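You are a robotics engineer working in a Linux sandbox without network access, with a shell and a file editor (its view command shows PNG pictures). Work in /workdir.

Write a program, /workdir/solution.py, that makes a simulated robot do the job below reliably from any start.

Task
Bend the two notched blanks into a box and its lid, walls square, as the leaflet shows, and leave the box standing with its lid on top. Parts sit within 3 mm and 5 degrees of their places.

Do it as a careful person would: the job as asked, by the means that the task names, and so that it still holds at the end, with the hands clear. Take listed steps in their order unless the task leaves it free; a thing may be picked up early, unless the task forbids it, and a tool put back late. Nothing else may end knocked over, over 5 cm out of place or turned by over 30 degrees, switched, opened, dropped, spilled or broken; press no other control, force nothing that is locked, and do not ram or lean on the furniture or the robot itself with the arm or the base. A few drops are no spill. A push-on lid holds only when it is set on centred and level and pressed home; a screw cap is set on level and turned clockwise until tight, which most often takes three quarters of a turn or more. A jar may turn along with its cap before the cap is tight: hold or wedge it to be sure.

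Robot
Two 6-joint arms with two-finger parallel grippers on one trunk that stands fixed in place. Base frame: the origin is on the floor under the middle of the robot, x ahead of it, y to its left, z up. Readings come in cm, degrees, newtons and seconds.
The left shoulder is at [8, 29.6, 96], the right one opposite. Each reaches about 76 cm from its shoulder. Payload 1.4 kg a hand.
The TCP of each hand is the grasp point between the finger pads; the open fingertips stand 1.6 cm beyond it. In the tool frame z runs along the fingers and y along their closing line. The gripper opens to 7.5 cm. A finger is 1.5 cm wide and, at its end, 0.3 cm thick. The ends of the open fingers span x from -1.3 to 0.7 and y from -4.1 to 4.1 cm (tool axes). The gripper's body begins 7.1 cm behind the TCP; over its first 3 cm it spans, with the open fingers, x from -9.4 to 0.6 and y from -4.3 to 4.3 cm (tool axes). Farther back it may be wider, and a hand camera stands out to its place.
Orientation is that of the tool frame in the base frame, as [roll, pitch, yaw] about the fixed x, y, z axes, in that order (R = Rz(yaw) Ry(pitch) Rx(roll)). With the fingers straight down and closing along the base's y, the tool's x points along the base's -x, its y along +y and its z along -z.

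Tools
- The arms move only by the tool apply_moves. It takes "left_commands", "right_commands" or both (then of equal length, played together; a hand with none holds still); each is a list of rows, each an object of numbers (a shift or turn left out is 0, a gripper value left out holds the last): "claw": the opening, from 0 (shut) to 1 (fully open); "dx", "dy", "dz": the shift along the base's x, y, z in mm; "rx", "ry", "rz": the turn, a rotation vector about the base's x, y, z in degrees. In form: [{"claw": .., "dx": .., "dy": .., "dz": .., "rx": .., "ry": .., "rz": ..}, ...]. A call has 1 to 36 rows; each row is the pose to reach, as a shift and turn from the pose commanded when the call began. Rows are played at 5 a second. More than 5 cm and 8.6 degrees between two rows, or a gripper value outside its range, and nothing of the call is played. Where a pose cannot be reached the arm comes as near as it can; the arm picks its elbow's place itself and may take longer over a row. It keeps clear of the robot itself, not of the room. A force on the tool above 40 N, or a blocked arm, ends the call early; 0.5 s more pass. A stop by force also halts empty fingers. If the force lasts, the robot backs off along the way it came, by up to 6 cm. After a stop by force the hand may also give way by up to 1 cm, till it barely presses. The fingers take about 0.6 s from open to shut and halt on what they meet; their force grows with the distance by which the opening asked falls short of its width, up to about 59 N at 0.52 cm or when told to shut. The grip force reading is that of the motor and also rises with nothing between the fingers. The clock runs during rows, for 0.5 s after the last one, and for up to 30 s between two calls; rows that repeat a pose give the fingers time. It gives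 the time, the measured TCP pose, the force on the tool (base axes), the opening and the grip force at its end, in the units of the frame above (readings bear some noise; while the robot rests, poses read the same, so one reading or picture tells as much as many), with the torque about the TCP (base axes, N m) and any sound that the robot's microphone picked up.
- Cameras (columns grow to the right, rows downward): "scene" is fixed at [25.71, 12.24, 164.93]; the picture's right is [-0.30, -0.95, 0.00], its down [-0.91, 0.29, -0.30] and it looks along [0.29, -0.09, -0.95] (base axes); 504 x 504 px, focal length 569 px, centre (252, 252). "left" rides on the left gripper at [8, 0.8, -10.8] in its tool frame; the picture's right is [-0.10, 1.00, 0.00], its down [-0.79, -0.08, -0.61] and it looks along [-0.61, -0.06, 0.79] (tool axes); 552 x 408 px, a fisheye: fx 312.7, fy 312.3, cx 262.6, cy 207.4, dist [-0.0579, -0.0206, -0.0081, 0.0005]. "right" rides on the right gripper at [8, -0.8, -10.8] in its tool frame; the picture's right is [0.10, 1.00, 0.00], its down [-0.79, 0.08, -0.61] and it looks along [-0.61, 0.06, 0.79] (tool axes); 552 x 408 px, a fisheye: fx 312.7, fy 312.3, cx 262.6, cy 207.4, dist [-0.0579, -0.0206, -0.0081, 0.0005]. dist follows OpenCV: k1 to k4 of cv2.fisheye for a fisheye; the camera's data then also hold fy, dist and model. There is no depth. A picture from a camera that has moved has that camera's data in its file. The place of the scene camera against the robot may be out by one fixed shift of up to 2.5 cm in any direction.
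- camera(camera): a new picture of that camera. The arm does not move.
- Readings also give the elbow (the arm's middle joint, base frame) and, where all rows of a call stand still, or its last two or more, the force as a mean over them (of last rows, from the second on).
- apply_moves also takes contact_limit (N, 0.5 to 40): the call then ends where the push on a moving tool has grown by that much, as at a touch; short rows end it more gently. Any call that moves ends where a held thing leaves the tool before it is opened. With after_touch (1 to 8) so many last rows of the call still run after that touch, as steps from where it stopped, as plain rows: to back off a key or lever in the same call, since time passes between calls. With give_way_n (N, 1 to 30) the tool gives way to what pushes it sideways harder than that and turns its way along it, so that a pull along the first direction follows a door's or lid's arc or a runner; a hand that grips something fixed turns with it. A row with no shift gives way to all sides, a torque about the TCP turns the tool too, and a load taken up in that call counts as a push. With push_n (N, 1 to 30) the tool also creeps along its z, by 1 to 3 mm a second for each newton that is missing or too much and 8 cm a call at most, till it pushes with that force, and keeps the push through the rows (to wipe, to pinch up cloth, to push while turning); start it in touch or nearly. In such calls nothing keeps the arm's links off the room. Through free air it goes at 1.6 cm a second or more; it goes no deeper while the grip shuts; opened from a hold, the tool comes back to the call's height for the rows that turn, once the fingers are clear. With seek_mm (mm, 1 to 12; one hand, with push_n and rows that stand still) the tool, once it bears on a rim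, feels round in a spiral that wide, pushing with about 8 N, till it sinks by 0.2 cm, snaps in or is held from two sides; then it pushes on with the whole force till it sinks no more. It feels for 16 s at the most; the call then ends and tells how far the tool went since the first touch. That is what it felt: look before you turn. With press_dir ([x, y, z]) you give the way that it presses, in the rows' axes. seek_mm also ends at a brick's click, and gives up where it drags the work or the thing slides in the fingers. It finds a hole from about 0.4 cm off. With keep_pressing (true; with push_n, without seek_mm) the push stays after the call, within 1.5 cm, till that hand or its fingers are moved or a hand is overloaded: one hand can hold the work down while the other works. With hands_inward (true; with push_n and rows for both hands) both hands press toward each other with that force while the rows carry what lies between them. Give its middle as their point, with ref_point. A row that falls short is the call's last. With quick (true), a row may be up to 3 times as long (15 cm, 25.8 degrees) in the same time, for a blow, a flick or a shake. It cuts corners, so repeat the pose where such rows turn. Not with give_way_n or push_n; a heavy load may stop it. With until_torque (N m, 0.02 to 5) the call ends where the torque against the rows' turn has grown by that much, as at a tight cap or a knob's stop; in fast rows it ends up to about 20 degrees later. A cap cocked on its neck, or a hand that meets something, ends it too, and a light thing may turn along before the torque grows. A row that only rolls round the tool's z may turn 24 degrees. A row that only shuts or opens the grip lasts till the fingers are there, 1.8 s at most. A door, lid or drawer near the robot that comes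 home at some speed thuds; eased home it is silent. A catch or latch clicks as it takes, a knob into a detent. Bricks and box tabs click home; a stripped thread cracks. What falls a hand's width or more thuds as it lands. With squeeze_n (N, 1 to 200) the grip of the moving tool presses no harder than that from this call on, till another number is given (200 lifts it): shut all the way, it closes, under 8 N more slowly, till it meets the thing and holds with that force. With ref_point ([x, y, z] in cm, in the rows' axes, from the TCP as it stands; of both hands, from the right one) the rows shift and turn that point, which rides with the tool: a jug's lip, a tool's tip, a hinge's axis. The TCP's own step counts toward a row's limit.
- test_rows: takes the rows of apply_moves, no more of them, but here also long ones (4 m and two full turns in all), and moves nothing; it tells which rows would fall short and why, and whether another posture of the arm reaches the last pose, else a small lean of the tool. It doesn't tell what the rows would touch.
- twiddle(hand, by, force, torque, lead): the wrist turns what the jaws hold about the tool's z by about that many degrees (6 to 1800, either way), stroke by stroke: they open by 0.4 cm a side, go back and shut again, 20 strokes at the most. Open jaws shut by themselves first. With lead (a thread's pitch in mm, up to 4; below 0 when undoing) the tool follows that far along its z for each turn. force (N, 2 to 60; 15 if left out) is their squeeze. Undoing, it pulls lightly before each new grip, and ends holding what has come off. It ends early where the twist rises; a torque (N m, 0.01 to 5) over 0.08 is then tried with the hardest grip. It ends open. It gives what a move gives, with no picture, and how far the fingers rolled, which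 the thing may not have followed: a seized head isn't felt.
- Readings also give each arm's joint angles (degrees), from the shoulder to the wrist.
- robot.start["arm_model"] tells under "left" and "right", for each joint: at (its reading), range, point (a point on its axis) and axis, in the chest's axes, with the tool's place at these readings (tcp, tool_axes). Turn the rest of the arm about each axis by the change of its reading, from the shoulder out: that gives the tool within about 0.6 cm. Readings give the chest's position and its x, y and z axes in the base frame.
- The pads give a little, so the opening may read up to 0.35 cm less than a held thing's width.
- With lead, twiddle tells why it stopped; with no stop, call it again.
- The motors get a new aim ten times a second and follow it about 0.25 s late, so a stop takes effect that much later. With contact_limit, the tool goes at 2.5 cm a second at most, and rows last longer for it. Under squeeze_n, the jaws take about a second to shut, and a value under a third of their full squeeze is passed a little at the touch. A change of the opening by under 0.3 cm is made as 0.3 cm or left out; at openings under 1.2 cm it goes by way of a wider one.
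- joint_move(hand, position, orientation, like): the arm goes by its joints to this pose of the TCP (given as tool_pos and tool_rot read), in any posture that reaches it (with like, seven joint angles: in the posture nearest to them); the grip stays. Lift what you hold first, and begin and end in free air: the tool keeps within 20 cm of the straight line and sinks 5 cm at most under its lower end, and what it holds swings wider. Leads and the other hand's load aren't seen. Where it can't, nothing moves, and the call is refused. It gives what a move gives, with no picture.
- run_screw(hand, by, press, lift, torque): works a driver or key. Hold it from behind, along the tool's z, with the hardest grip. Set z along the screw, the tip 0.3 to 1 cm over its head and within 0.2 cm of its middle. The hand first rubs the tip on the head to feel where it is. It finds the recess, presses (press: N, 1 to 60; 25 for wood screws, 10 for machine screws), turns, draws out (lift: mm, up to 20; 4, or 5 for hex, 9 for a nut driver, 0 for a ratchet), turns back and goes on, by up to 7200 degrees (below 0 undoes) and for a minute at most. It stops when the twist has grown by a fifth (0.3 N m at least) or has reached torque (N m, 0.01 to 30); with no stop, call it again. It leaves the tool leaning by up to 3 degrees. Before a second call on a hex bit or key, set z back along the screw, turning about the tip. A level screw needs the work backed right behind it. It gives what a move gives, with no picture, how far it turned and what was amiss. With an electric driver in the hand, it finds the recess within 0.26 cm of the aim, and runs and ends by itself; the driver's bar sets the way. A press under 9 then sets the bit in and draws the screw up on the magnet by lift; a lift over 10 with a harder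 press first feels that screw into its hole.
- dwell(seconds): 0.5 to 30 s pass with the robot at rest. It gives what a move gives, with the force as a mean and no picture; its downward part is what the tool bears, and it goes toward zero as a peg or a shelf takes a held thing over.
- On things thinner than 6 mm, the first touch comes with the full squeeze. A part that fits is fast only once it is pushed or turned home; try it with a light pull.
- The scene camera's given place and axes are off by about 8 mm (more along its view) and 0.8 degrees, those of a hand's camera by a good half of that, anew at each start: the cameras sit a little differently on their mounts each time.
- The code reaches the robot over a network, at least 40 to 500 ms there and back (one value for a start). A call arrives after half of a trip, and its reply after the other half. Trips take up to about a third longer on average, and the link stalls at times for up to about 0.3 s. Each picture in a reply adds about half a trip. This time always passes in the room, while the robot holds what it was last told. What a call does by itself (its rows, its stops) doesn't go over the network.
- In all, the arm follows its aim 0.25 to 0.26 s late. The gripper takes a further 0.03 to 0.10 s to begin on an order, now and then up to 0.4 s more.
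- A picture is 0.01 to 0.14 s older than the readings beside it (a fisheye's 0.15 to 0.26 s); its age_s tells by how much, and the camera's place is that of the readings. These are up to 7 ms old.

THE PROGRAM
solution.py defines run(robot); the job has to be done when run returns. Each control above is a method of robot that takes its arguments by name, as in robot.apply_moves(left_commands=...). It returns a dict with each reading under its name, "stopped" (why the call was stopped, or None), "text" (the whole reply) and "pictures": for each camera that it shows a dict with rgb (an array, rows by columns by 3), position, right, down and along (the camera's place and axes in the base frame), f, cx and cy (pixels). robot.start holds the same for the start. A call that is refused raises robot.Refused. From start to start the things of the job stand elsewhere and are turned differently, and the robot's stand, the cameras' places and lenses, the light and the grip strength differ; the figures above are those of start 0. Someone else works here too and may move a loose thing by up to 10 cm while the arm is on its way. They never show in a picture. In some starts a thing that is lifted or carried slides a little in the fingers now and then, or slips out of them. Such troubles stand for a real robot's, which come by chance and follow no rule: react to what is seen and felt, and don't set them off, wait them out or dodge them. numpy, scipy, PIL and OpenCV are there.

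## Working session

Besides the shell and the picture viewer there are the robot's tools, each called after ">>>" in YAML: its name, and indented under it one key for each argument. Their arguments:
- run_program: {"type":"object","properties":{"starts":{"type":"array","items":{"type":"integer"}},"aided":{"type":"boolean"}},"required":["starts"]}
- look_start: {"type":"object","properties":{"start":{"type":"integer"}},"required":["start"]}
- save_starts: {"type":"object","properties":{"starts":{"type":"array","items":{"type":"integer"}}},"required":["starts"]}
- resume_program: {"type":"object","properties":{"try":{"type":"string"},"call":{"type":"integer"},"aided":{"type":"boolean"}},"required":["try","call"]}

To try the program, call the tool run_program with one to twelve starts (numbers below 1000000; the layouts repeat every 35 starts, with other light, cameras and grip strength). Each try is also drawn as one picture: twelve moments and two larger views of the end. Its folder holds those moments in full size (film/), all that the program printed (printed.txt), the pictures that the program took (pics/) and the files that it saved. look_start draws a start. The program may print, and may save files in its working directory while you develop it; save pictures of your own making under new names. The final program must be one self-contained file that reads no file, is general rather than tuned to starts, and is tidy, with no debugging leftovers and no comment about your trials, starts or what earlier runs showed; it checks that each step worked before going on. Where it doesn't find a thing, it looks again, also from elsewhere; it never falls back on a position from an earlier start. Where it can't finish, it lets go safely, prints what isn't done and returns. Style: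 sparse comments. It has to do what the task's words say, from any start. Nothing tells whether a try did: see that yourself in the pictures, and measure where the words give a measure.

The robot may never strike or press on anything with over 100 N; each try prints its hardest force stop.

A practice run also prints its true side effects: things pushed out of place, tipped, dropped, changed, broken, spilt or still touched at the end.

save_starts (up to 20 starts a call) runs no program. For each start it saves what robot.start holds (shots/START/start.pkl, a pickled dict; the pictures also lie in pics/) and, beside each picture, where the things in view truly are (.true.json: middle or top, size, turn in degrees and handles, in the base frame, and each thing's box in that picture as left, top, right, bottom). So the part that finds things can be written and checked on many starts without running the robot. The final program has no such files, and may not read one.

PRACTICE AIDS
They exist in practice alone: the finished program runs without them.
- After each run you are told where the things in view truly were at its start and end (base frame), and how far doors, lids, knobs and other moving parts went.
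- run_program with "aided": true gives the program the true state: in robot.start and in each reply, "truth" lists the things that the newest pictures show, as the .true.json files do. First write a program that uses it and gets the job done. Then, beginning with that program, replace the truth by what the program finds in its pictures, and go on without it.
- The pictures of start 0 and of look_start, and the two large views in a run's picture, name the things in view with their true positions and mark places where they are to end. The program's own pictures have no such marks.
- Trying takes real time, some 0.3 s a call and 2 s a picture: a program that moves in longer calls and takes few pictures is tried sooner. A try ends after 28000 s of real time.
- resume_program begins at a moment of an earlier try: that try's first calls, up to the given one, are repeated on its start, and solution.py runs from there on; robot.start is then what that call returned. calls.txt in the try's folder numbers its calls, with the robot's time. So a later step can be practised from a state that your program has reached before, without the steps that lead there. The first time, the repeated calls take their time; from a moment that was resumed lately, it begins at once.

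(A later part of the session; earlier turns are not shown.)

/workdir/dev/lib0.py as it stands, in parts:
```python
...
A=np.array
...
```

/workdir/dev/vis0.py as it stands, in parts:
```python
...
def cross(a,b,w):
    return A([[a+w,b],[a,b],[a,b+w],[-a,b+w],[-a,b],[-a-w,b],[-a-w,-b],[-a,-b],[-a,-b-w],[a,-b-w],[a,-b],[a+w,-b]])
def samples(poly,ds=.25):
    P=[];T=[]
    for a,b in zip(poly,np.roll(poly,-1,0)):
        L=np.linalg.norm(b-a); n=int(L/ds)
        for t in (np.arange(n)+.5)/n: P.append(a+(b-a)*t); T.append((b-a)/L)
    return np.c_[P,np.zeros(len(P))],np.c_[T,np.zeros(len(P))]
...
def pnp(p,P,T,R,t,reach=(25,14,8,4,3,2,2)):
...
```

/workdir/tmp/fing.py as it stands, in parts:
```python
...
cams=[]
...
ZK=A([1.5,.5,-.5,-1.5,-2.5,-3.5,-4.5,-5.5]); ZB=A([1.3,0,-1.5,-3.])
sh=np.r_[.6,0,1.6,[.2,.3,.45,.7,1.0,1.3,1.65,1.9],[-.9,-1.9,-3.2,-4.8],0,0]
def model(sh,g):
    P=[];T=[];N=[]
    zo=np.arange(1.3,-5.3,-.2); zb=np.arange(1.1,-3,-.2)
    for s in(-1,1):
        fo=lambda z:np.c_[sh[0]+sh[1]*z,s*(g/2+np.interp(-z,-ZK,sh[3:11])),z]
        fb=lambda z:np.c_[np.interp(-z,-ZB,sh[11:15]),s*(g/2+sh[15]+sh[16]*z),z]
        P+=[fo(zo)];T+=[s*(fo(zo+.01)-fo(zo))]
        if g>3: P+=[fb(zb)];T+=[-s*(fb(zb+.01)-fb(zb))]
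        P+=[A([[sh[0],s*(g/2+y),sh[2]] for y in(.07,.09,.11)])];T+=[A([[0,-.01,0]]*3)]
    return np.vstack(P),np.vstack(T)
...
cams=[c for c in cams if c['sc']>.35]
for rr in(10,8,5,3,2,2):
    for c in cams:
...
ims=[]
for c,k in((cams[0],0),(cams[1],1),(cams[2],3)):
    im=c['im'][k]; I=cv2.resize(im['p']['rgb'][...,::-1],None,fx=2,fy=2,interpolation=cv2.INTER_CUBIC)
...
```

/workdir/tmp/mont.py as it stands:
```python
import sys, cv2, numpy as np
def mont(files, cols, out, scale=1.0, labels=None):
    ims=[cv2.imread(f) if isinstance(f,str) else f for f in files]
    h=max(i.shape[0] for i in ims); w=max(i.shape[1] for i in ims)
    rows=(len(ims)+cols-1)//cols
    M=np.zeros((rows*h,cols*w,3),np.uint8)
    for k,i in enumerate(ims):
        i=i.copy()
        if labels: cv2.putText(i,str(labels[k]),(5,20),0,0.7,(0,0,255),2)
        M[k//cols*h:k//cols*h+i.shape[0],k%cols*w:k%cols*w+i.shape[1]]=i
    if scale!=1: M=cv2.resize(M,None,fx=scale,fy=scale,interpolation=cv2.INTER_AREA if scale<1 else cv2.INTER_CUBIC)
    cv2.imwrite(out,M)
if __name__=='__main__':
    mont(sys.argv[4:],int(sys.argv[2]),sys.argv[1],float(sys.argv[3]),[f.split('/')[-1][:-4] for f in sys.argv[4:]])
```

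View /workdir/tmp/m.png

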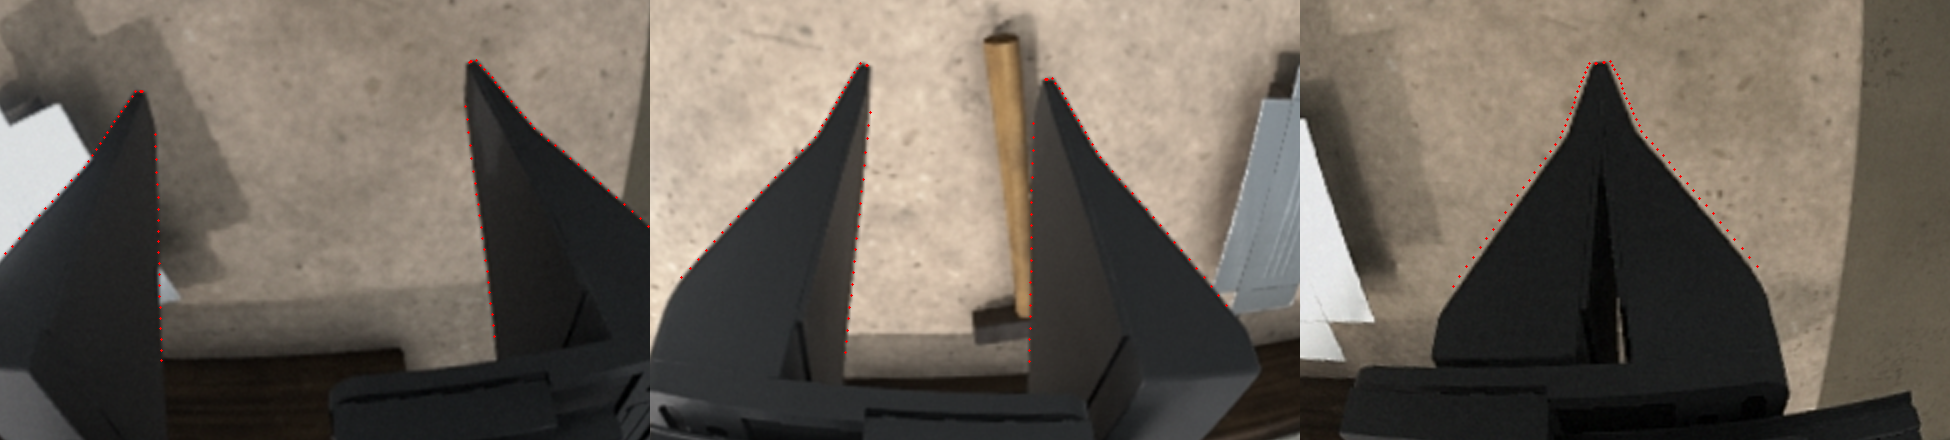

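```bash
cd /workdir; python3 - <<'E'
s=open('tmp/fing.py').read()
s=s.replace("[:8]\n","[:6]\n")
s=s.replace("sh=np.r_[.6,0,1.6,[.2,.3,.45,.7,1.0,1.3,1.65,1.9],[-.9,-1.9,-3.2,-4.8],0,0]","sh=np.r_[.64,0,1.5,[.2,.18,-1.1,.41,0,0,0,0],[-.3,-1.7,-3.0,-4.3],0,0]")
s=s.replace("np.interp(-z,-ZK,sh[3:11])","sh[3]+sh[4]*(1.5-z)+(sh[6]-sh[4])*np.maximum(0,sh[5]-z)")
s=s.replace("zo=np.arange(1.3,-5.3,-.2); zb=np.arange(1.1,-3,-.2)","zo=np.arange(1.3,-5.1,-.2); zb=np.arange(.9,-3,-.2)")
s=s.replace("np.interp(-z,-ZB,sh[11:15])","sh[11]+(sh[12]-sh[11])*(1.3-z)/1.3+(sh[13]+3)*.1*z*z")
s=s.replace("(cams[2],3)","(cams[2],2)").replace("(10,8,5,3,2,2)","(10,8,5,3,2,2,2)")
open('tmp/fing.py','w').write(s)
E
python3 tmp/fing.py | tail -18
```

```text
3 0.10911923450258805 [ 0.62 -0.    1.5   0.29  0.18 -1.18  0.41  0.    0.    0.    0.   -0.61 -1.89 -2.63 -4.3   0.03 -0.05]
2 0.1065122916794934 [ 0.62 -0.    1.5   0.29  0.18 -1.18  0.41  0.    0.    0.    0.   -0.62 -1.89 -2.63 -4.3   0.03 -0.05]
2 0.10717121925543469 [ 0.62 -0.    1.5   0.29  0.18 -1.18  0.41  0.    0.    0.    0.   -0.62 -1.89 -2.63 -4.3   0.03 -0.05]
2 0.10633297258431043 [ 0.62 -0.    1.5   0.29  0.18 -1.18  0.41  0.    0.    0.    0.   -0.62 -1.89 -2.63 -4.3   0.03 -0.05]
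[[-0.26  0.13  0.49 -0.12 -0.27  0.06]
 [-0.41 -0.43  0.3  -0.37 -0.11  0.41]
 [-0.14 -0.07 -0.04 -0.53 -0.16 -0.08]
 [-0.04 -0.02  0.03  0.37  0.04  0.23]
 [-0.21 -0.28 -0.48  0.63 -0.01 -1.01]
 [-0.04  0.54 -0.07  0.3   0.16 -0.01]
 [-0.16 -0.74 -0.19  0.46  0.05 -1.18]
 [ 0.01 -0.    0.43 -0.33  0.31  0.2 ]
 [-0.56  0.07 -0.36 -0.21 -0.49 -0.25]
 [ 0.17  0.37  0.04  0.05 -0.13 -0.02]
 [ 0.13  0.29 -0.02  0.44  0.08 -0.04]
 [-0.57 -0.02  0.26 -0.28  0.3   1.39]]
[-0.1   0.   -0.01 -0.   -0.06 -0.  ] [0.27 0.27 0.26 0.41 0.27 0.5 ]
[0.617, -0.004, 1.503, 0.287, 0.175, -1.178, 0.413, 0.0, 0.0, 0.0, 0.0, -0.618, -1.892, -2.627, -4.3, 0.034, -0.054]
```

```bash
cd /workdir; df -h . | tail -1; ls runs/006_start14/pics | head -12; mkdir -p src; cat > src/a_geom.py <<'E'
"""Folds two tin blanks over their blocks, turns the box up and puts the lid on it."""
import cv2
import numpy as np
from scipy.ndimage import map_coordinates
from scipy.spatial.transform import Rotation

# Lengths are in cm, angles in degrees; poses are 4 x 4 matrices.


class Trouble(Exception):
    pass


def vec(*v):
    return np.array(v, float)


def unit(v):
    return v / (np.linalg.norm(v, axis=-1, keepdims=True) + 1e-12)


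def rot(v):
    return cv2.Rodrigues(np.radians(np.asarray(v, float)))[0]


def rotvec(R):
    return np.degrees(Rotation.from_matrix(R[:3, :3]).as_rotvec())


def frame(p=(0, 0, 0), R=np.eye(3)):
    T = np.eye(4)
    T[:3, :3], T[:3, 3] = R, p
    return T


def shift(x=0.0, y=0.0, z=0.0):
    return frame((x, y, z))


def turn(x=0.0, y=0.0, z=0.0):
    return frame(R=rot((x, y, z)))


def inv(T):
    return frame(-T[:3, :3].T @ T[:3, 3], T[:3, :3].T)


def apply(T, P):
    return np.asarray(P, float) @ T[:3, :3].T + T[:3, 3]


def nudge(T, x):
    """T turned by x[:3] about its own origin and shifted by x[3:6], in the outer axes."""
    return frame(T[:3, 3] + x[3:6], rot(x[:3]) @ T[:3, :3])


def between(A, B):
    return np.r_[rotvec(B[:3, :3] @ A[:3, :3].T), B[:3, 3] - A[:3, 3]]


def heading(T):
    return np.degrees(np.arctan2(T[1, 0], T[0, 0]))


def slant(T):
    return np.degrees(np.arccos(np.clip(T[2, 2], -1, 1)))


def level(T):
    return frame(T[:3, 3], rot((0, 0, heading(T))))


DOWN = turn(y=180)
E
cat > src/b_arm.py <<'E'


# ---------------------------------------------------------------- arms

class Arm:
    """One arm: its readings, its commanded pose and its kinematics."""

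    def __init__(self, rig, side):
        self.rig, self.side = rig, side
        self.sign = 1 if side == "left" else -1
        model = rig.robot.start["arm_model"][side]
        used = [i for i, axis in enumerate(model["axis"]) if np.linalg.norm(axis) > 0.5]
        chest = frame(rig.state["chest position"], np.array(rig.state["chest axes"], float).T)
        self.used = used
        self.zero = np.array(model["at"], float)[used]
        self.limits = np.array(model["range"], float)[used]
        self.points = apply(chest, np.array(model["point"])[used])
        self.axes = unit(np.array(model["axis"], float)[used] @ chest[:3, :3].T)
        self.home = self.pose
        self.aim = self.pose
        self.mount = None

    @property
    def pose(self):
        s = self.rig.state
        R = Rotation.from_euler("xyz", s[self.side + "_tool_rot"], degrees=True).as_matrix()
        return frame(s[self.side + "_tool_pos"], R)

    @property
    def joints(self):
        return np.array(self.rig.state[self.side + "_joint angles"], float)[self.used]

    @property
    def gap(self):
        return float(self.rig.state[self.side + "_finger_gap"])

    @property
    def force(self):
        return np.array(self.rig.state[self.side + "_force"], float)

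    def chain(self, q):
        """The tool's pose and each joint's point and axis at these angles."""
        T, points, axes = np.eye(4), [], []
        for p, a, d in zip(self.points, self.axes, q - self.zero):
            points.append(apply(T, p))
            axes.append(T[:3, :3] @ a)
            R = rot(a * d)
            T = T @ frame(p - R @ p, R)
        return T @ self.home, np.array(points), np.array(axes)

    def solve(self, T, q=None):
        """Joint angles for a pose and their least distance from a limit (negative: out of reach)."""
        q = self.joints if q is None else q.copy()
        weight = vec(0.3, 0.3, 0.3, 1, 1, 1)
        for _ in range(30):
            now, points, axes = self.chain(q)
            e = between(now, T) * weight
            if np.abs(e).max() < 0.01:
                return q, float(np.minimum(q - self.limits[:, 0], self.limits[:, 1] - q).min())
            J = np.c_[axes, np.radians(np.cross(axes, now[:3, 3] - points))].T * weight[:, None]
            step = np.linalg.solve(J.T @ J + 1e-4 * np.eye(6), J.T @ e)
            q = q + step * min(1.0, 25 / np.abs(step).max())
        return q, -99.0

    def go(self, *path, **options):
        return self.rig.move({self: path}, **options)

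    def settle(self, T, within=0.08, tries=3):
        """Moves on until the reading matches the pose, as friction leaves the tool short."""
        self.go(T)
        for _ in range(tries):
            e = between(self.pose, T)
            if np.abs(e[3:]).max() < within and np.abs(e[:3]).max() < 10 * within:
                break
            self.go(nudge(self.aim, 0.8 * e))

    def jaws(self, gap, **options):
        return self.go(self.aim, self.aim, gap=gap, **options)


class Rig:
    def __init__(self, robot):
        self.robot = robot
        self.state = dict(robot.start)
        self.left, self.right = Arm(self, "left"), Arm(self, "right")

    def move(self, paths, step=3.0, swing=7.0, gap=None, **options):
        """Plays the paths (arm: poses) together; tells whether they ran to their ends."""
        plans = {}
        for arm, path in paths.items():
            plans[arm], last = [], arm.aim
            for T in path:
                d = between(last, T)
                n = int(max(np.linalg.norm(d[:3]) / swing, np.linalg.norm(d[3:]) / step) - 1e-6) + 1
                plans[arm] += [nudge(last, d * (i + 1) / n) for i in range(n)]
                last = T
        count = max(map(len, plans.values()))
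        for first in range(0, count, 36):
            commands, ends = {}, {}
            for arm, plan in plans.items():
                rows = []
                for i in range(first, min(first + 36, count)):
                    ends[arm] = plan[min(i, len(plan) - 1)]
                    d = between(arm.aim, ends[arm]) * vec(1, 1, 1, 10, 10, 10)
                    rows.append(dict(zip(("rx", "ry", "rz", "dx", "dy", "dz"), d.tolist())))
                    if gap is not None:
                        rows[-1]["claw"] = float(np.clip(gap / 7.5, 0, 1))
                commands[arm.side + "_commands"] = rows
            reply = self.robot.apply_moves(**commands, **options)
            self.state.update(reply)
            short = [arm for arm in plans if any(k.startswith(arm.side + " hand out of reach") for k in reply)]
            for arm in plans:
                arm.aim = arm.pose if reply["stopped"] or arm in short else ends[arm]
            if reply["stopped"] or short:
                return False
        return True
E
cat > src/c_vision.py <<'E'


# ---------------------------------------------------------------- pictures

class View:
    """A picture with its lens; `pose` takes camera axes to the frame of the readings."""

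    def __init__(self, picture):
        self.data = picture
        u, _, vt = np.linalg.svd(np.stack([picture[k] for k in ("right", "down", "along")], 1))
        self.pose = frame(picture["position"], u @ vt)
        rgb = picture["rgb"].astype("f4")
        self.grey = cv2.GaussianBlur(rgb.mean(2), (0, 0), 0.5)
        self.warmth = cv2.GaussianBlur(np.log((rgb[..., 0] + 8) / (rgb[..., 2] + 8)), (0, 0), 0.9)
        self.hidden = np.zeros(self.grey.shape, "u1")

    def pixels(self, Q):
        d = self.data
        x, y, z = Q[..., 0], Q[..., 1], Q[..., 2]
        if d.get("model") == "fisheye":
            r = np.hypot(x, y) + 1e-12
            t = np.minimum(np.arctan2(r, z), 1.35)
            k, t2 = d["dist"], t * t
            s = t * (1 + t2 * (k[0] + t2 * (k[1] + t2 * (k[2] + t2 * k[3])))) / r
        else:
            s = 1 / np.maximum(z, 1e-3)
        return np.stack([d["cx"] + d["f"] * s * x, d["cy"] + d.get("fy", d["f"]) * s * y], -1)

    def project(self, P):
        return self.pixels(apply(inv(self.pose), P))

    def normals(self, Q, along):
        u = self.pixels(Q)
        d = unit(self.pixels(Q + 0.01 * along) - u)
        return u, np.c_[-d[:, 1], d[:, 0]]

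    def hide(self, pieces, grow):
        """Marks the outlines of convex pieces, given in camera axes, as not to be used."""
        for Q in pieces:
            Q = Q[Q[:, 2] > 0.5]
            if len(Q) > 2:
                hull = cv2.convexHull(np.round(self.pixels(Q)).astype("i4"))
                cv2.fillPoly(self.hidden, [hull], 1)
                cv2.polylines(self.hidden, [hull], True, 1, 2 * grow + 1)


def sample(image, u, order=1, outside=None):
    mode = dict(mode="nearest") if outside is None else dict(cval=outside)
    return map_coordinates(image, [u[..., 1], u[..., 0]], order=order, **mode)


def peaks(strength, steps):
    """Place and height of each row's highest value, to a fraction of a step."""
    i, k = np.arange(len(strength)), np.clip(strength.argmax(1), 1, len(steps) - 2)
    a, b, c = strength[i, k - 1], strength[i, k], strength[i, k + 1]
    part = np.clip(0.5 * (a - c) / (np.minimum(a - 2 * b + c, 0) - 1e-9), -1, 1)
    return steps[k] + part * (steps[1] - steps[0]), b


def slopes(f, n, h=1e-3):
    r = f(np.zeros(n))
    return r, np.stack([(f(h * e) - r) / h for e in np.eye(n)], 1)


# ---------------------------------------------------------------- the gripper's shape

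FRONT, TIP = 0.62, 1.5


def finger_outer(z):
    return 0.287 + 0.175 * (TIP - z) + 0.238 * np.maximum(0, -1.18 - z)


def finger_back(z):
    return -0.618 - 0.98 * (1.3 - z) + 0.0373 * z * z


def finger_outline(gap):
    """Points and directions along the fingers' outline, as the hand's own camera sees it."""
    points, along = [], []
    for s in (-1, 1):
        curves = ((lambda z: np.c_[FRONT + 0 * z, s * (gap / 2 + finger_outer(z)), z], np.arange(1.3, -5.1, -0.2), s),
                  (lambda z: np.c_[finger_back(z), s * (gap / 2 + 0.034 - 0.054 * z), z], np.arange(0.9, -3, -0.2), -s))
        for curve, z, way in curves:
            points.append(curve(z))
            along.append(way * unit(curve(z + 0.01) - curve(z)))
        points.append([(FRONT, s * (gap / 2 + y), TIP) for y in (0.07, 0.09, 0.11)])
        along.append([(0, -1, 0)] * 3)
    return np.vstack(points), np.vstack(along)


def cuboid(x, y, z):
    return np.array([(a, b, c) for a in np.linspace(*x, 4) for b in np.linspace(*y, 4) for c in np.linspace(*z, 4)])


def gripper_pieces(gap):
    """Convex pieces of fingers and body in the tool frame."""
    pieces = []
    for s in (-1, 1):
        for span in ((1.6, -1.18), (-1.18, -5.3), (-5.3, -7.1)):
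            pieces.append(np.array([(x, s * (gap / 2 + y), z) for z in np.linspace(*span, 4)
                                    for x, y in ((FRONT, 0), (FRONT, min(finger_outer(z), 2.5)), (finger_back(z) - 0.1, 0))]))
    return pieces + [cuboid((-9.4, 0.9), (-5, 5), (-10, -6.6))]


def find_mount(view, given, gap):
    """The camera's true pose in the tool frame, from where it sees the fingers; None if unclear."""
    P, along = finger_outline(gap)
    Q = apply(inv(given), P)
    _, n = view.normals(Q, along @ given[:3, :3])
    grid = np.arange(-1.8, 1.81, 0.12)
    moves = np.stack(np.meshgrid(grid, grid, np.arange(-2, 2.01, 0.4)), -1).reshape(-1, 3)
    u, log = view.pixels(Q[None, ::2] - moves[:, None]), np.log(view.grey + 5)
    score = np.minimum(sample(log, u + 3 * n[::2], 0) - sample(log, u - 3 * n[::2], 0), 0.8).mean(1)
    x = np.r_[0, 0, 0, given[:3, :3] @ moves[score.argmax()]]
    prior = 1 / vec(0.3, 0.3, 0.3, 0.6, 0.6, 0.6) ** 2
    for reach in (7, 5, 3, 3, 2, 2, 2):
        T = nudge(given, x)
        u, n = view.normals(apply(inv(T), P), along @ T[:3, :3])
        steps = np.arange(-reach - 1, reach + 1.01, 0.5)
        grey = sample(view.grey, u[:, None] + n[:, None] * steps[:, None])
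        off, rise = peaks(grey[:, 2:] - grey[:, :-2], steps[1:-1])
        r, J = slopes(lambda d: ((view.pixels(apply(inv(nudge(given, x + d)), P)) - u) * n).sum(1) - off, 6)
        w = 2.0 * (rise > 8) / (1 + (r / (0.25 * reach)) ** 2)
        x = x - np.linalg.solve(J.T @ (J * w[:, None]) + np.diag(prior), J.T @ (w * r) + prior * x)
    good = (np.abs(r) < 0.6) & (rise > 8)
    return nudge(given, x) if good.mean() > 0.6 and good[P[:, 2] == TIP].all() else None
E
cat > dev/devlog.py <<'E'


# ---- development only
import pickle, traceback
np.set_printoptions(precision=2, suppress=True, linewidth=170)
LOG=[]; NOTES=[]
def note(*a):
    s=' '.join(f'{x:.2f}' if isinstance(x,float) else str(x) for x in a); NOTES.append(f'[{len(LOG)-1}] '+s)
def keep(**k): LOG[-1].setdefault('keep',[]).append(k)
def _strip(r): return {k:({c:{a:b for a,b in p.items() if a!='rgb'} for c,p in v.items()} if k=='pictures' else v) for k,v in r.items()}
class Proxy:
    def __init__(s,r): s._r=r; s.start=r.start; s.Refused=r.Refused; LOG.append(dict(name='start',kw={},r=_strip(r.start)))
    def __getattr__(s,n):
        def f(**kw):
            r=getattr(s._r,n)(**kw); LOG.append(dict(name=n,kw=kw,r=_strip(r)))
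            if r.get('stopped'): note('STOPPED',r['stopped'][:150])
            for k in r:
                if 'out of reach' in k or 'sound' in k or 'hear' in k: note('!!',k,r[k])
            return r
        return f
def truth(name):
    for t in LOG[-1]['r'].get('truth',[]):
        if t['name']==name: return t
def flaps(w):
    return [ (truth(f'{a} {w} flap') or {}).get('now') for a in('first long','second long','first end','second end')]
def devrun(robot,f):
    try: f(Proxy(robot))
    except Exception: NOTES.append(traceback.format_exc()); print(traceback.format_exc()[-600:])
    pickle.dump(LOG,open('log.pkl','wb')); open('notes.txt','w').write('\n'.join(NOTES)+'\n')
E
cat > dev/tools.py <<'E'
import sys, glob, pickle, os
sys.path.insert(0,'/workdir/tmp')
from mont import mont
for f in sorted(glob.glob('/workdir/src/*.py')): exec(compile(open(f).read(),f,'exec'))
np.set_printoptions(precision=2, suppress=True, linewidth=170)
def note(*a): print(*a)
def keep(**k): pass
def load(run):
    d=glob.glob(f'/workdir/runs/{run}')[-1]
    L=pickle.load(open(d+'/log.pkl','rb')); st={}; files=sorted(glob.glob(d+'/pics/*.png')); k=0; byc={}
    for f in files: byc.setdefault(f.split('_')[-1][:-4],[]).append(f)
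    for e in L:
        st={**st,**e['r']}; e['state']=st
        for c,p in e['r'].get('pictures',{}).items(): p['file']=byc[c].pop(0)
    return L
def pic(e,c=None):
    p=e['r']['pictures']; p=p[c] if c else list(p.values())[0]
    if 'rgb' not in p: p['rgb']=cv2.imread(p['file'])[...,::-1].copy()
    return p
def toolpose(st,h): return frame(st[h+'_tool_pos'],Rotation.from_euler('xyz',st[h+'_tool_rot'],degrees=True).as_matrix())
def bgr(p,g=.75): return (255*(p['rgb'][...,::-1]/255.)**g).astype('u1').copy()
E
cat > tmp/a2.py <<'E'
exec(open('dev/tools.py').read())
import vis0,time
L=pickle.load(open('runs/006_start14/log.pkl','rb'))
P,T=vis0.samples(vis0.cross(7,2.7,3.6)); B=shift(47.8,14.6,80.47)@turn(z=-32)
M=None
for e in L:
    if e['kind']=='pic' and e['cam']=='left':
        p=e['r']['pictures']['left']; st=e['state']; v=View(p); tp=toolpose(st,'left'); given=inv(tp)@v.pose
        t0=time.time(); m=find_mount(v,given,st['left_finger_gap']) if st['left_finger_gap']>3 else None
        if M is None: M=m
        X=inv(tp@M)@B; D=rot([-1.5,1,0])
        R,t,res,n=vis0.pnp(p,P,T,D@X[:3,:3],D@X[:3,3])
        true=B@inv(frame(t,R))@inv(M)
        print(None if m is None else between(given,m),'| err',between(tp,true),'%.2f'%(time.time()-t0),np.round(st['left_joint angles']))
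E
PYTHONPATH=dev python3 tmp/a2.py
```

```text
/dev/vda        252G  1.6G   80G   2% /
000_left.json
000_left.png
000_right.json
000_right.png
000_scene.json
000_scene.png
002_scene.json
002_scene.png
004_left.json
004_left.png
006_left.json
006_left.pngTraceback (most recent call last):
  File "/workdir/tmp/a2.py", line 1, in <module>
    exec(open('dev/tools.py').read())
    ~~~~^^^^^^^^^^^^^^^^^^^^^^^^^^^^^
  File "<string>", line 3, in <module>
  File "/workdir/tmp/mont.py", line 1, in <module>
    import sys, cv2, numpy as np
ModuleNotFoundError: No module named 'cv2'
```

```bash
cd /workdir; sed -i "s#sys.path.insert(0,'/workdir/tmp')#sys.path[:0]=['/workdir/tmp','/workdir/dev']#" dev/tools.py; python3 tmp/a2.py
```

```text
[-0.39  0.37  0.22  0.65 -0.34  0.85] | err [-2.74 -1.11  1.48 -0.15 -0.14 -0.14] 0.15 [21. 32.  0. 60. 88. 90. 21.]
[-0.41  0.18  0.19  0.64 -0.39  0.81] | err [-2.29 -0.64  1.68 -0.14 -0.22 -0.09] 0.13 [21. 31.  0. 79. 69. 90. 21.]
[-0.29  0.17  0.13  0.64 -0.33  0.89] | err [-2.72 -0.47  1.67 -0.1  -0.08 -0.08] 0.11 [24. 32.  0. 79. 69. 90. -8.]
[-0.44  0.3   0.17  0.59 -0.35  0.83] | err [-1.82 -0.85  1.84 -0.24 -0.18  0.07] 0.13 [24. 34.  0. 88. 57. 90. -8.]
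[-0.38  0.35  0.15  0.61 -0.36  0.85] | err [-1.58 -1.81  2.62 -0.14 -0.23 -0.36] 0.11 [25. 56.  0. 57. 87. 92. -7.]
None | err [-2.01 -0.53  0.23 -0.27 -0.23  0.29] 0.12 [ 22.  11.   0. 125.  14.  85.  -9.]
[-0.51  0.41  0.24  0.57 -0.46  0.93] | err [-1.87 -1.64  1.92  0.08 -0.18  0.03] 0.13 [ 13.  43.   0.  79.  68.  62. -21.]
[-0.28  0.2   0.14  0.59 -0.29  0.86] | err [-2.22 -0.7   1.59 -0.31 -0.32 -0.35] 0.12 [ 32.  34.   0.  90.  55. 110.  -0.]
[-0.37  0.31  0.05  0.81 -0.25  0.84] | err [-2.3  -0.69  1.33 -0.04 -0.05  0.26] 0.12 [ 17.  22.   0. 103.  56.  91. 106.]
[-0.44  0.3   0.05  0.53 -0.31  0.88] | err [-2.85 -0.23  1.61 -0.24 -0.05 -0.21] 0.11 [ 28.  30.   0.  91.  59.  90. -51.]
None | err [-1.32 -1.65  1.76 -0.17 -0.37 -0.1 ] 0.08 [21. 33.  0. 86. 61. 90. 20.]
```

```bash
cd /workdir; cat > dev/build.sh <<'E'
#!/bin/bash
# usage: build.sh [experiment.py]
cd /workdir
if [ -n "$1" ]; then cat src/[a-y]*.py dev/devlog.py $1 > solution.py; else cat src/*.py dev/devlog.py > solution.py; fi
cat >> solution.py <<'F'
_run = run
def run(robot): devrun(robot, _run)
F
python3 -m py_compile solution.py
E
chmod +x dev/build.sh; cat > dev/e3.py <<'E'
def run(robot):
    g=Rig(robot); L,R=g.left,g.right
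    B=shift(47.8,14.6,80.47)@turn(z=-32); E=rot([-2.1,-.7,1.7]); d=vec(-.15,-.15,-.05)
    def rd(T): return frame(T[:3,3]-d,E.T@T[:3,:3])
    def st(tag):
        note(tag,'e',between(L.aim,L.pose),'tip',apply(inv(B),L.pose[:3,3]+d)-[0,0,1.6],'F',L.force,'gap',L.gap,g.state['left_finger_force'],flaps('box'),truth('wide box blank'))
    g.move({L:[rd(B@shift(z=10)@DOWN)],R:[shift(42,-14,90)@turn(z=75)@turn(y=-35)@DOWN]})
    L.settle(rd(B@shift(z=2.6)@DOWN)); robot.camera(camera='left'); robot.camera(camera='right'); st('above')
    for k in range(12):
        ok=L.go(shift(z=-.4)@L.aim); st('down')
        if k%4==3: robot.camera(camera='right')
        if not ok: break
    robot.camera(camera='left')
    for gp in(7,6.5,6,5.6,5.3,5,0):
        L.jaws(gp); st('shut %.1f'%gp)
    robot.camera(camera='right')
    L.jaws(7.5); st('open'); L.go(shift(z=8)@L.aim); st('up')
    robot.camera(camera='left'); robot.camera(camera='right'); st('end')
E
dev/build.sh dev/e3.py
```

```text
(no output)
```

>>> run_program:
  starts: [14]
  aided: true

```text
start 14: the program ran to its end; ended at 32 s after 33 calls; force stops 1, the hardest at 44 N; side effects: none; picture: runs/008_start14/film.png
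truly, at the start (base frame, cm): wide box blank middle [47.8, 14.6, 80.4], turned -32.0 degrees; narrow lid blank middle [45.9, -8.8, 79.0], turned 33.0 degrees; second end box flap middle [40.4, 19.3, 80.4], turned to 0.0 degrees (shut 0.0, open 90.0); first long box flap middle [45.5, 10.8, 80.4], turned to 0.0 degrees (shut 0.0, open 90.0); square steel offcut middle [41.6, -49.7, 76.2], turned 174.0 degrees; square steel offcut middle [41.3, -52.2, 76.1], turned 104.0 degrees; box forming block middle [47.8, 14.6, 78.2], turned -32.0 degrees; second long box flap middle [50.2, 18.4, 80.4], turned to 0.0 degrees (shut 0.0, open 90.0); square steel offcut middle [41.5, -55.4, 76.3], turned 118.0 degrees; square steel offcut middle [44.7, -51.1, 76.2], turned 148.0 degrees; square steel offcut middle [47.9, -49.0, 76.3], turned 160.0 degrees; square steel offcut middle [40.5, -59.7, 76.1], turned 143.0 degrees; square steel offcut middle [46.5, -53.5, 76.0], turned 111.0 degrees; square steel offcut middle [44.8, -59.1, 76.3], turned 154.0 degrees; square steel offcut middle [49.7, -50.8, 76.2], turned 137.0 degrees; first end box flap middle [55.3, 9.9, 80.4], turned to 0.0 degrees (shut 0.0, open 90.0)
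truly, at the end (base frame, cm): wide box blank middle [48.6, 17.0, 80.4], turned -32.0 degrees; narrow lid blank middle [45.9, -8.8, 79.0], turned 33.0 degrees; first long box flap middle [46.2, 13.2, 80.5], turned to 0.2 degrees (shut 0.0, open 90.0); box forming block middle [47.8, 14.6, 78.2], turned -32.0 degrees; second long box flap middle [50.9, 20.8, 80.4], turned to 0.2 degrees (shut 0.0, open 90.0); second end lid flap middle [38.9, -13.4, 79.0], turned to 0.0 degrees (shut 0.0, open 90.0); second end box flap middle [41.1, 21.6, 80.4], turned to 0.0 degrees (shut 0.0, open 90.0); first end box flap middle [56.0, 12.3, 80.4], turned to -0.0 degrees (shut 0.0, open 90.0); first long lid flap middle [48.1, -12.2, 79.0], turned to 0.0 degrees (shut 0.0, open 90.0); second long lid flap middle [43.7, -5.5, 79.0], turned to 0.0 degrees (shut 0.0, open 90.0); lid forming block middle [45.9, -8.8, 77.5], turned 33.0 degrees; first end lid flap middle [52.9, -4.3, 79.0], turned to 0.0 degrees (shut 0.0, open 90.0); small tapping hammer middle [48.6, -22.7, 76.9], turned -170.0 degrees; tin box leaflet middle [73.8, 5.2, 99.0], turned -88.0 degrees; timber baulk middle [73.4, -2.8, 80.5], turned 92.0 degrees; lid middle [68.6, -34.6, 91.2], turned 96.0 degrees
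truly, parts that move: second end box flap turns from 0 (shut) to 90 (open) degrees: 0 at the start, 0 to 0 on the way, 0 at the end; first long box flap turns from 0 (shut) to 90 (open) degrees: 0 at the start, 0 to 0.2 on the way, 0.2 at the end; second long box flap turns from 0 (shut) to 90 (open) degrees: 0 at the start, 0 to 0.2 on the way, 0.2 at the end; first end box flap turns from 0 (shut) to 90 (open) degrees: 0 at the start, 0 to 0 on the way, -0 at the end; second end lid flap turns from 0 (shut) to 90 (open) degrees: 0 at the start, 0 to 0 on the way, 0 at the end; first long lid flap turns from 0 (shut) to 90 (open) degrees: 0 at the start, 0 to 0 on the way, 0 at the end; second long lid flap turns from 0 (shut) to 90 (open) degrees: 0 at the start, 0 to 0 on the way, 0 at the end; first end lid flap turns from 0 (shut) to 90 (open) degrees: 0 at the start, 0 to 0 on the way, 0 at the end
```

```bash
cd /workdir; d=$(ls -d runs/* | tail -1); sed -e "s/'name': 'wide box blank', //; s/'size.*'yaw/'yaw/; s/, 'foot.*//" $d/notes.txt; python3 tmp/mont.py tmp/m.png 3 1 $(ls $d/pics/*.png | tail -n +4)
```

```text
[5] above e [-0.21 -0.18  0.31  0.11 -0.13  0.06] tip [ 0.04 -0.02  0.94] F [ 1.  -0.4 -0.1] gap 7.51 0.00 [0.0, 0.0, 0.0, 0.0] {'centre': [47.8, 14.6, 80.4], 'yaw': -32.0, 'tilt': 180
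[6] down e [-0.18  0.04  0.41 -0.05  0.02 -0.04] tip [-0.18  0.02  0.44] F [ 1.5 -2.   0.2] gap 7.51 0.10 [0.0, 0.0, 0.0, 0.0] {'centre': [47.8, 14.6, 80.4], 'yaw': -32.0, 'tilt': 180
[7] down e [-0.15 -0.1   0.41 -0.02  0.02  0.01] tip [-0.15  0.03  0.09] F [-2.2  0.1  2.1] gap 7.51 0.10 [0.0, 0.0, 0.0, 0.0] {'centre': [47.8, 14.6, 80.5], 'yaw': -32.0, 'tilt': 180
[8] down e [-0.21 -0.18  0.31 -0.04 -0.01  0.36] tip [-0.15 -0.    0.04] F [ 4.  -3.4  8.1] gap 7.51 0.00 [0.0, 0.0, 0.0, 0.0] {'centre': [47.8, 14.6, 80.5], 'yaw': -32.0, 'tilt': 180
[9] down e [-0.07 -0.16  0.3  -0.07 -0.01  0.66] tip [-0.18 -0.02 -0.06] F [ 1.7 -2.3 11.8] gap 7.48 0.10 [0.0, 0.0, 0.0, 0.0] {'centre': [47.8, 14.6, 80.4], 'yaw': -32.0, 'tilt': 180
[11] down e [ 0.01 -0.21  0.3  -0.09  0.04  1.01] tip [-0.22  0.01 -0.11] F [ 2.2 -2.4 16.8] gap 7.48 0.20 [0.0, 0.0, 0.0, 0.0] {'centre': [47.8, 14.6, 80.4], 'yaw': -32.0, 'tilt': 180
[12] down e [-0.04 -0.29  0.3  -0.09  0.06  1.32] tip [-0.23  0.03 -0.2 ] F [ 2.2 -2.1 20.3] gap 7.48 0.10 [0.0, 0.0, 0.0, 0.0] {'centre': [47.8, 14.6, 80.4], 'yaw': -32.0, 'tilt': 180
[13] down e [-0.01 -0.07  0.3  -0.26  0.12  1.57] tip [-0.41 -0.01 -0.35] F [ 1.4 -1.4 24.9] gap 7.48 0.00 [0.0, 0.1, 0.0, 0.0] {'centre': [47.8, 14.6, 80.4], 'yaw': -32.0, 'tilt': 180
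[14] down e [ 0.1   0.09  0.3  -0.3   0.11  1.88] tip [-0.44 -0.04 -0.44] F [ 3.1 -2.2 28.3] gap 7.48 0.00 [0.1, 0.1, 0.0, 0.0] {'centre': [47.8, 14.6, 80.4], 'yaw': -32.0, 'tilt': 180
[16] down e [ 0.21  0.26  0.3  -0.41  0.13  1.98] tip [-0.54 -0.08 -0.74] F [ 1.2 -0.8 29.9] gap 7.48 0.00 [0.1, 0.1, 0.0, 0.0] {'centre': [47.8, 14.6, 80.4], 'yaw': -32.0, 'tilt': 180
[17] down e [ 0.18  0.4   0.31 -0.47  0.18  2.19] tip [-0.62 -0.07 -0.93] F [ 3.5 -2.1 31.5] gap 7.48 0.00 [0.1, 0.1, 0.0, 0.0] {'centre': [47.8, 14.6, 80.4], 'yaw': -32.0, 'tilt': 180
[18] down e [ 0.24  0.48  0.31 -0.48  0.21  2.54] tip [-0.64 -0.05 -0.98] F [ 2.1 -2.4 36. ] gap 7.51 0.10 [0.1, 0.1, 0.0, 0.0] {'centre': [47.8, 14.6, 80.4], 'yaw': -32.0, 'tilt': 180
[19] STOPPED stopped in row 1 (left hand): the force on the tool passed its limit at 44 N (the readings are from after the stop); the commanded pose is now the mea
[19] down e [0. 0. 0. 0. 0. 0.] tip [-0.48 -0.02 -0.11] F [ 0.3 -1.2 13. ] gap 7.51 0.10 [0.2, 0.2, 0.0, 0.0] {'centre': [47.7, 14.7, 80.4], 'yaw': -32.0, 'tilt': 180
[22] shut 7.0 e [ 0.03 -0.14 -0.1  -0.03  0.01  0.  ] tip [-0.51 -0.03 -0.11] F [ 3.3 -2.5 14.6] gap 7.07 3.50 [0.2, 0.2, 0.0, 0.0] {'centre': [47.7, 14.7, 80.4], 'yaw': -32.0, 'tilt': 180
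[23] shut 6.5 e [ 0.11  0.17 -0.1  -0.04  0.    0.  ] tip [-0.52 -0.04 -0.11] F [-0.1  0.9 11.9] gap 6.53 3.60 [0.2, 0.2, 0.0, 0.0] {'centre': [47.7, 14.7, 80.4], 'yaw': -32.0, 'tilt': 180
[24] shut 6.0 e [ 0.17  0.25 -0.1  -0.07  0.01  0.02] tip [-0.55 -0.05 -0.09] F [-0.5  0.6 12.7] gap 6.08 2.70 [0.2, 0.2, 0.0, 0.0] {'centre': [47.7, 14.7, 80.4], 'yaw': -32.0, 'tilt': 180
[25] shut 5.6 e [ 0.17  0.25 -0.1  -0.09  0.01  0.02] tip [-0.56 -0.06 -0.09] F [ 0.3 -0.6 12.3] gap 5.62 2.60 [0.2, 0.2, 0.0, 0.0] {'centre': [47.7, 14.7, 80.4], 'yaw': -32.0, 'tilt': 180
[26] shut 5.3 e [ 0.22  0.33 -0.1  -0.1   0.02  0.02] tip [-0.58 -0.06 -0.09] F [-0.1 -0.3 12.6] gap 5.37 3.00 [0.2, 0.2, 0.0, 0.0] {'centre': [47.7, 14.7, 80.4], 'yaw': -32.0, 'tilt': 180
[27] shut 5.0 e [ 0.28  0.42 -0.1  -0.12  0.03  0.02] tip [-0.6  -0.06 -0.09] F [ 0.   0.3 13.4] gap 5.02 2.00 [0.2, 0.2, -0.0, 0.0] {'centre': [47.7, 14.8, 80.4], 'yaw': -32.0, 'tilt': 180
[28] shut 0.0 e [ 0.39  0.58 -0.1  -0.21  0.06  0.01] tip [-0.69 -0.08 -0.1 ] F [-1.6  0.8 12.5] gap 0.00 38.60 [0.2, 0.2, -0.0, 0.0] {'centre': [47.7, 14.8, 80.4], 'yaw': -32.0, 'tilt': 180
[30] open e [-1.34  2.53  1.31 -1.13 -0.64  0.16] tip [-1.1  -1.16  0.05] F [-2.3 -4.4 13.1] gap 7.45 0.00 [0.2, 0.2, -0.0, 0.0] {'centre': [48.4, 16.8, 80.4], 'yaw': -32.0, 'tilt': 180
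[31] up e [-0.17  1.19  0.33 -0.38 -0.01 -1.08] tip [-0.8  -0.23  6.81] F [-1.9  1.4 -1.1] gap 7.51 0.10 [0.2, 0.2, -0.0, 0.0] {'centre': [48.6, 17.0, 80.4], 'yaw': -32.0, 'tilt': 180
[33] end e [-0.17  1.19  0.33 -0.38 -0.01 -1.08] tip [-0.8  -0.23  6.81] F [-1.9  1.4 -1.1] gap 7.51 0.10 [0.2, 0.2, -0.0, 0.0] {'centre': [48.6, 17.0, 80.4], 'yaw': -32.0, 'tilt': 180
```

```bash
cd /workdir; cat > dev/e4.py <<'E'
def run(robot):
    g=Rig(robot); L,R=g.left,g.right
    B=shift(47.8,14.6,80.47)@turn(z=-32); E={L:rot([-2.1,-.7,1.7]),R:np.eye(3)}; d={L:vec(-.15,-.15,-.05),R:vec(0,0,0)}
    def rd(h,T):
        T=T@shift(0,0,-1.6); return frame(T[:3,3]-d[h],E[h].T@T[:3,:3])
    def tip(h): return apply(inv(B)@frame(h.pose[:3,3]+d[h],E[h]@h.pose[:3,:3]),[0,0,1.6])
    def st(tag,h):
        b=truth('wide box blank'); k=truth('box forming block') or {}
        note(tag,'tip',tip(h),'F',h.force@B[:3,:3],'Fo',(R if h is L else L).force@B[:3,:3],flaps('box'),b['centre'],b['yaw'],b['tilt'],k.get('centre'))
    def O(s,lean): return turn(x=-s*lean)@turn(y=-15)@DOWN
    for push,hold,s in((L,R,1),(R,L,-1)):
        H=B@shift(0,-s*1.3,0)@O(-s,22); Pp=B@shift(0,s*5.7,0)@O(s,25)
        note(hold.solve(rd(hold,H)),push.solve(rd(push,Pp)))
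        g.move({push:[rd(push,shift(0,s*3,9)@Pp)],hold:[rd(hold,shift(0,-s*3,9)@H)]},gap=0)
        g.move({push:[rd(push,shift(z=1.2)@Pp)],hold:[rd(hold,shift(z=1.2)@H)]})
        robot.camera(camera='left'); robot.camera(camera='right')
        hold.go(rd(hold,shift(z=-2.)@H),step=.5); st('hold',hold)
        for a in range(0,101,10):
            lead=min(1.2,.4+a/25)
            T=B@shift(0,s*2.7,0)@turn(x=-s*min(a,90))@shift(0,s*3,-lead-(a>90)*.8)
            ok=push.go(rd(push,frame(T[:3,3],Pp[:3,:3])),step=.3); st('a%d'%a,push)
            if a==50: robot.camera(camera='scene')
            if not ok: break
        robot.camera(camera='left'); robot.camera(camera='right')
        T=B@shift(0,s*4.,-2.7); push.go(rd(push,frame(T[:3,3],Pp[:3,:3])),rd(push,shift(0,s*3,5)@Pp),step=1); st('off',push)
        hold.go(rd(hold,shift(z=1.)@H),rd(hold,shift(0,-s*3,8)@H),step=1); st('free',hold)
        robot.camera(camera='left'); robot.camera(camera='right')
E
dev/build.sh dev/e4.py
```

```text
(no output)
```

>>> run_program:
  starts: [14]
  aided: true

```text
start 14: the program ran to its end; ended at 59 s after 46 calls; force stops 0; side effects: none; picture: runs/009_start14/film.png
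truly, at the start (base frame, cm): wide box blank middle [47.8, 14.6, 80.4], turned -32.0 degrees; narrow lid blank middle [45.9, -8.8, 79.0], turned 33.0 degrees; second end box flap middle [40.4, 19.3, 80.4], turned to 0.0 degrees (shut 0.0, open 90.0); first long box flap middle [45.5, 10.8, 80.4], turned to 0.0 degrees (shut 0.0, open 90.0); square steel offcut middle [41.6, -49.7, 76.2], turned 174.0 degrees; square steel offcut middle [41.3, -52.2, 76.1], turned 104.0 degrees; box forming block middle [47.8, 14.6, 78.2], turned -32.0 degrees; second long box flap middle [50.2, 18.4, 80.4], turned to 0.0 degrees (shut 0.0, open 90.0); square steel offcut middle [41.5, -55.4, 76.3], turned 118.0 degrees; square steel offcut middle [44.7, -51.1, 76.2], turned 148.0 degrees; square steel offcut middle [47.9, -49.0, 76.3], turned 160.0 degrees; square steel offcut middle [40.5, -59.7, 76.1], turned 143.0 degrees; square steel offcut middle [46.5, -53.5, 76.0], turned 111.0 degrees; square steel offcut middle [44.8, -59.1, 76.3], turned 154.0 degrees; square steel offcut middle [49.7, -50.8, 76.2], turned 137.0 degrees; first end box flap middle [55.3, 9.9, 80.4], turned to 0.0 degrees (shut 0.0, open 90.0)
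truly, at the end (base frame, cm): wide box blank middle [48.0, 14.3, 80.4], turned -32.0 degrees; narrow lid blank middle [45.9, -8.8, 79.0], turned 33.0 degrees; first long box flap middle [45.6, 10.5, 80.4], turned to 0.5 degrees (shut 0.0, open 90.0); second long box flap middle [50.4, 18.1, 80.4], turned to 0.4 degrees (shut 0.0, open 90.0); box forming block middle [47.8, 14.5, 78.2], turned -32.0 degrees; second end box flap middle [40.5, 19.0, 80.4], turned to -0.0 degrees (shut 0.0, open 90.0); first end box flap middle [55.4, 9.6, 80.4], turned to 0.0 degrees (shut 0.0, open 90.0); second long lid flap middle [43.7, -5.5, 79.0], turned to 0.0 degrees (shut 0.0, open 90.0); first end lid flap middle [52.9, -4.3, 79.0], turned to 0.0 degrees (shut 0.0, open 90.0); lid forming block middle [45.9, -8.8, 77.5], turned 33.0 degrees; first long lid flap middle [48.1, -12.2, 79.0], turned to 0.0 degrees (shut 0.0, open 90.0); second end lid flap middle [38.9, -13.4, 79.0], turned to 0.0 degrees (shut 0.0, open 90.0); tin box leaflet middle [73.8, 5.2, 99.0], turned -88.0 degrees; timber baulk middle [73.4, -2.8, 80.5], turned 92.0 degrees; small tapping hammer middle [48.6, -22.7, 76.9], turned -170.0 degrees
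truly, parts that move: second end box flap turns from 0 (shut) to 90 (open) degrees: 0 at the start, 0 to 0 on the way, -0 at the end; first long box flap turns from 0 (shut) to 90 (open) degrees: 0 at the start, 0 to 0.5 on the way, 0.5 at the end; second long box flap turns from 0 (shut) to 90 (open) degrees: 0 at the start, 0 to 0.4 on the way, 0.4 at the end; first end box flap turns from 0 (shut) to 90 (open) degrees: 0 at the start, 0 to 0 on the way, 0 at the end; second long lid flap turns from 0 (shut) to 90 (open) degrees: 0 at the start, 0 to 0 on the way, 0 at the end; first end lid flap turns from 0 (shut) to 90 (open) degrees: 0 at the start, 0 to 0 on the way, 0 at the end; first long lid flap turns from 0 (shut) to 90 (open) degrees: 0 at the start, 0 to 0 on the way, 0 at the end; second end lid flap turns from 0 (shut) to 90 (open) degrees: 0 at the start, 0 to 0 on the way, 0 at the end
```

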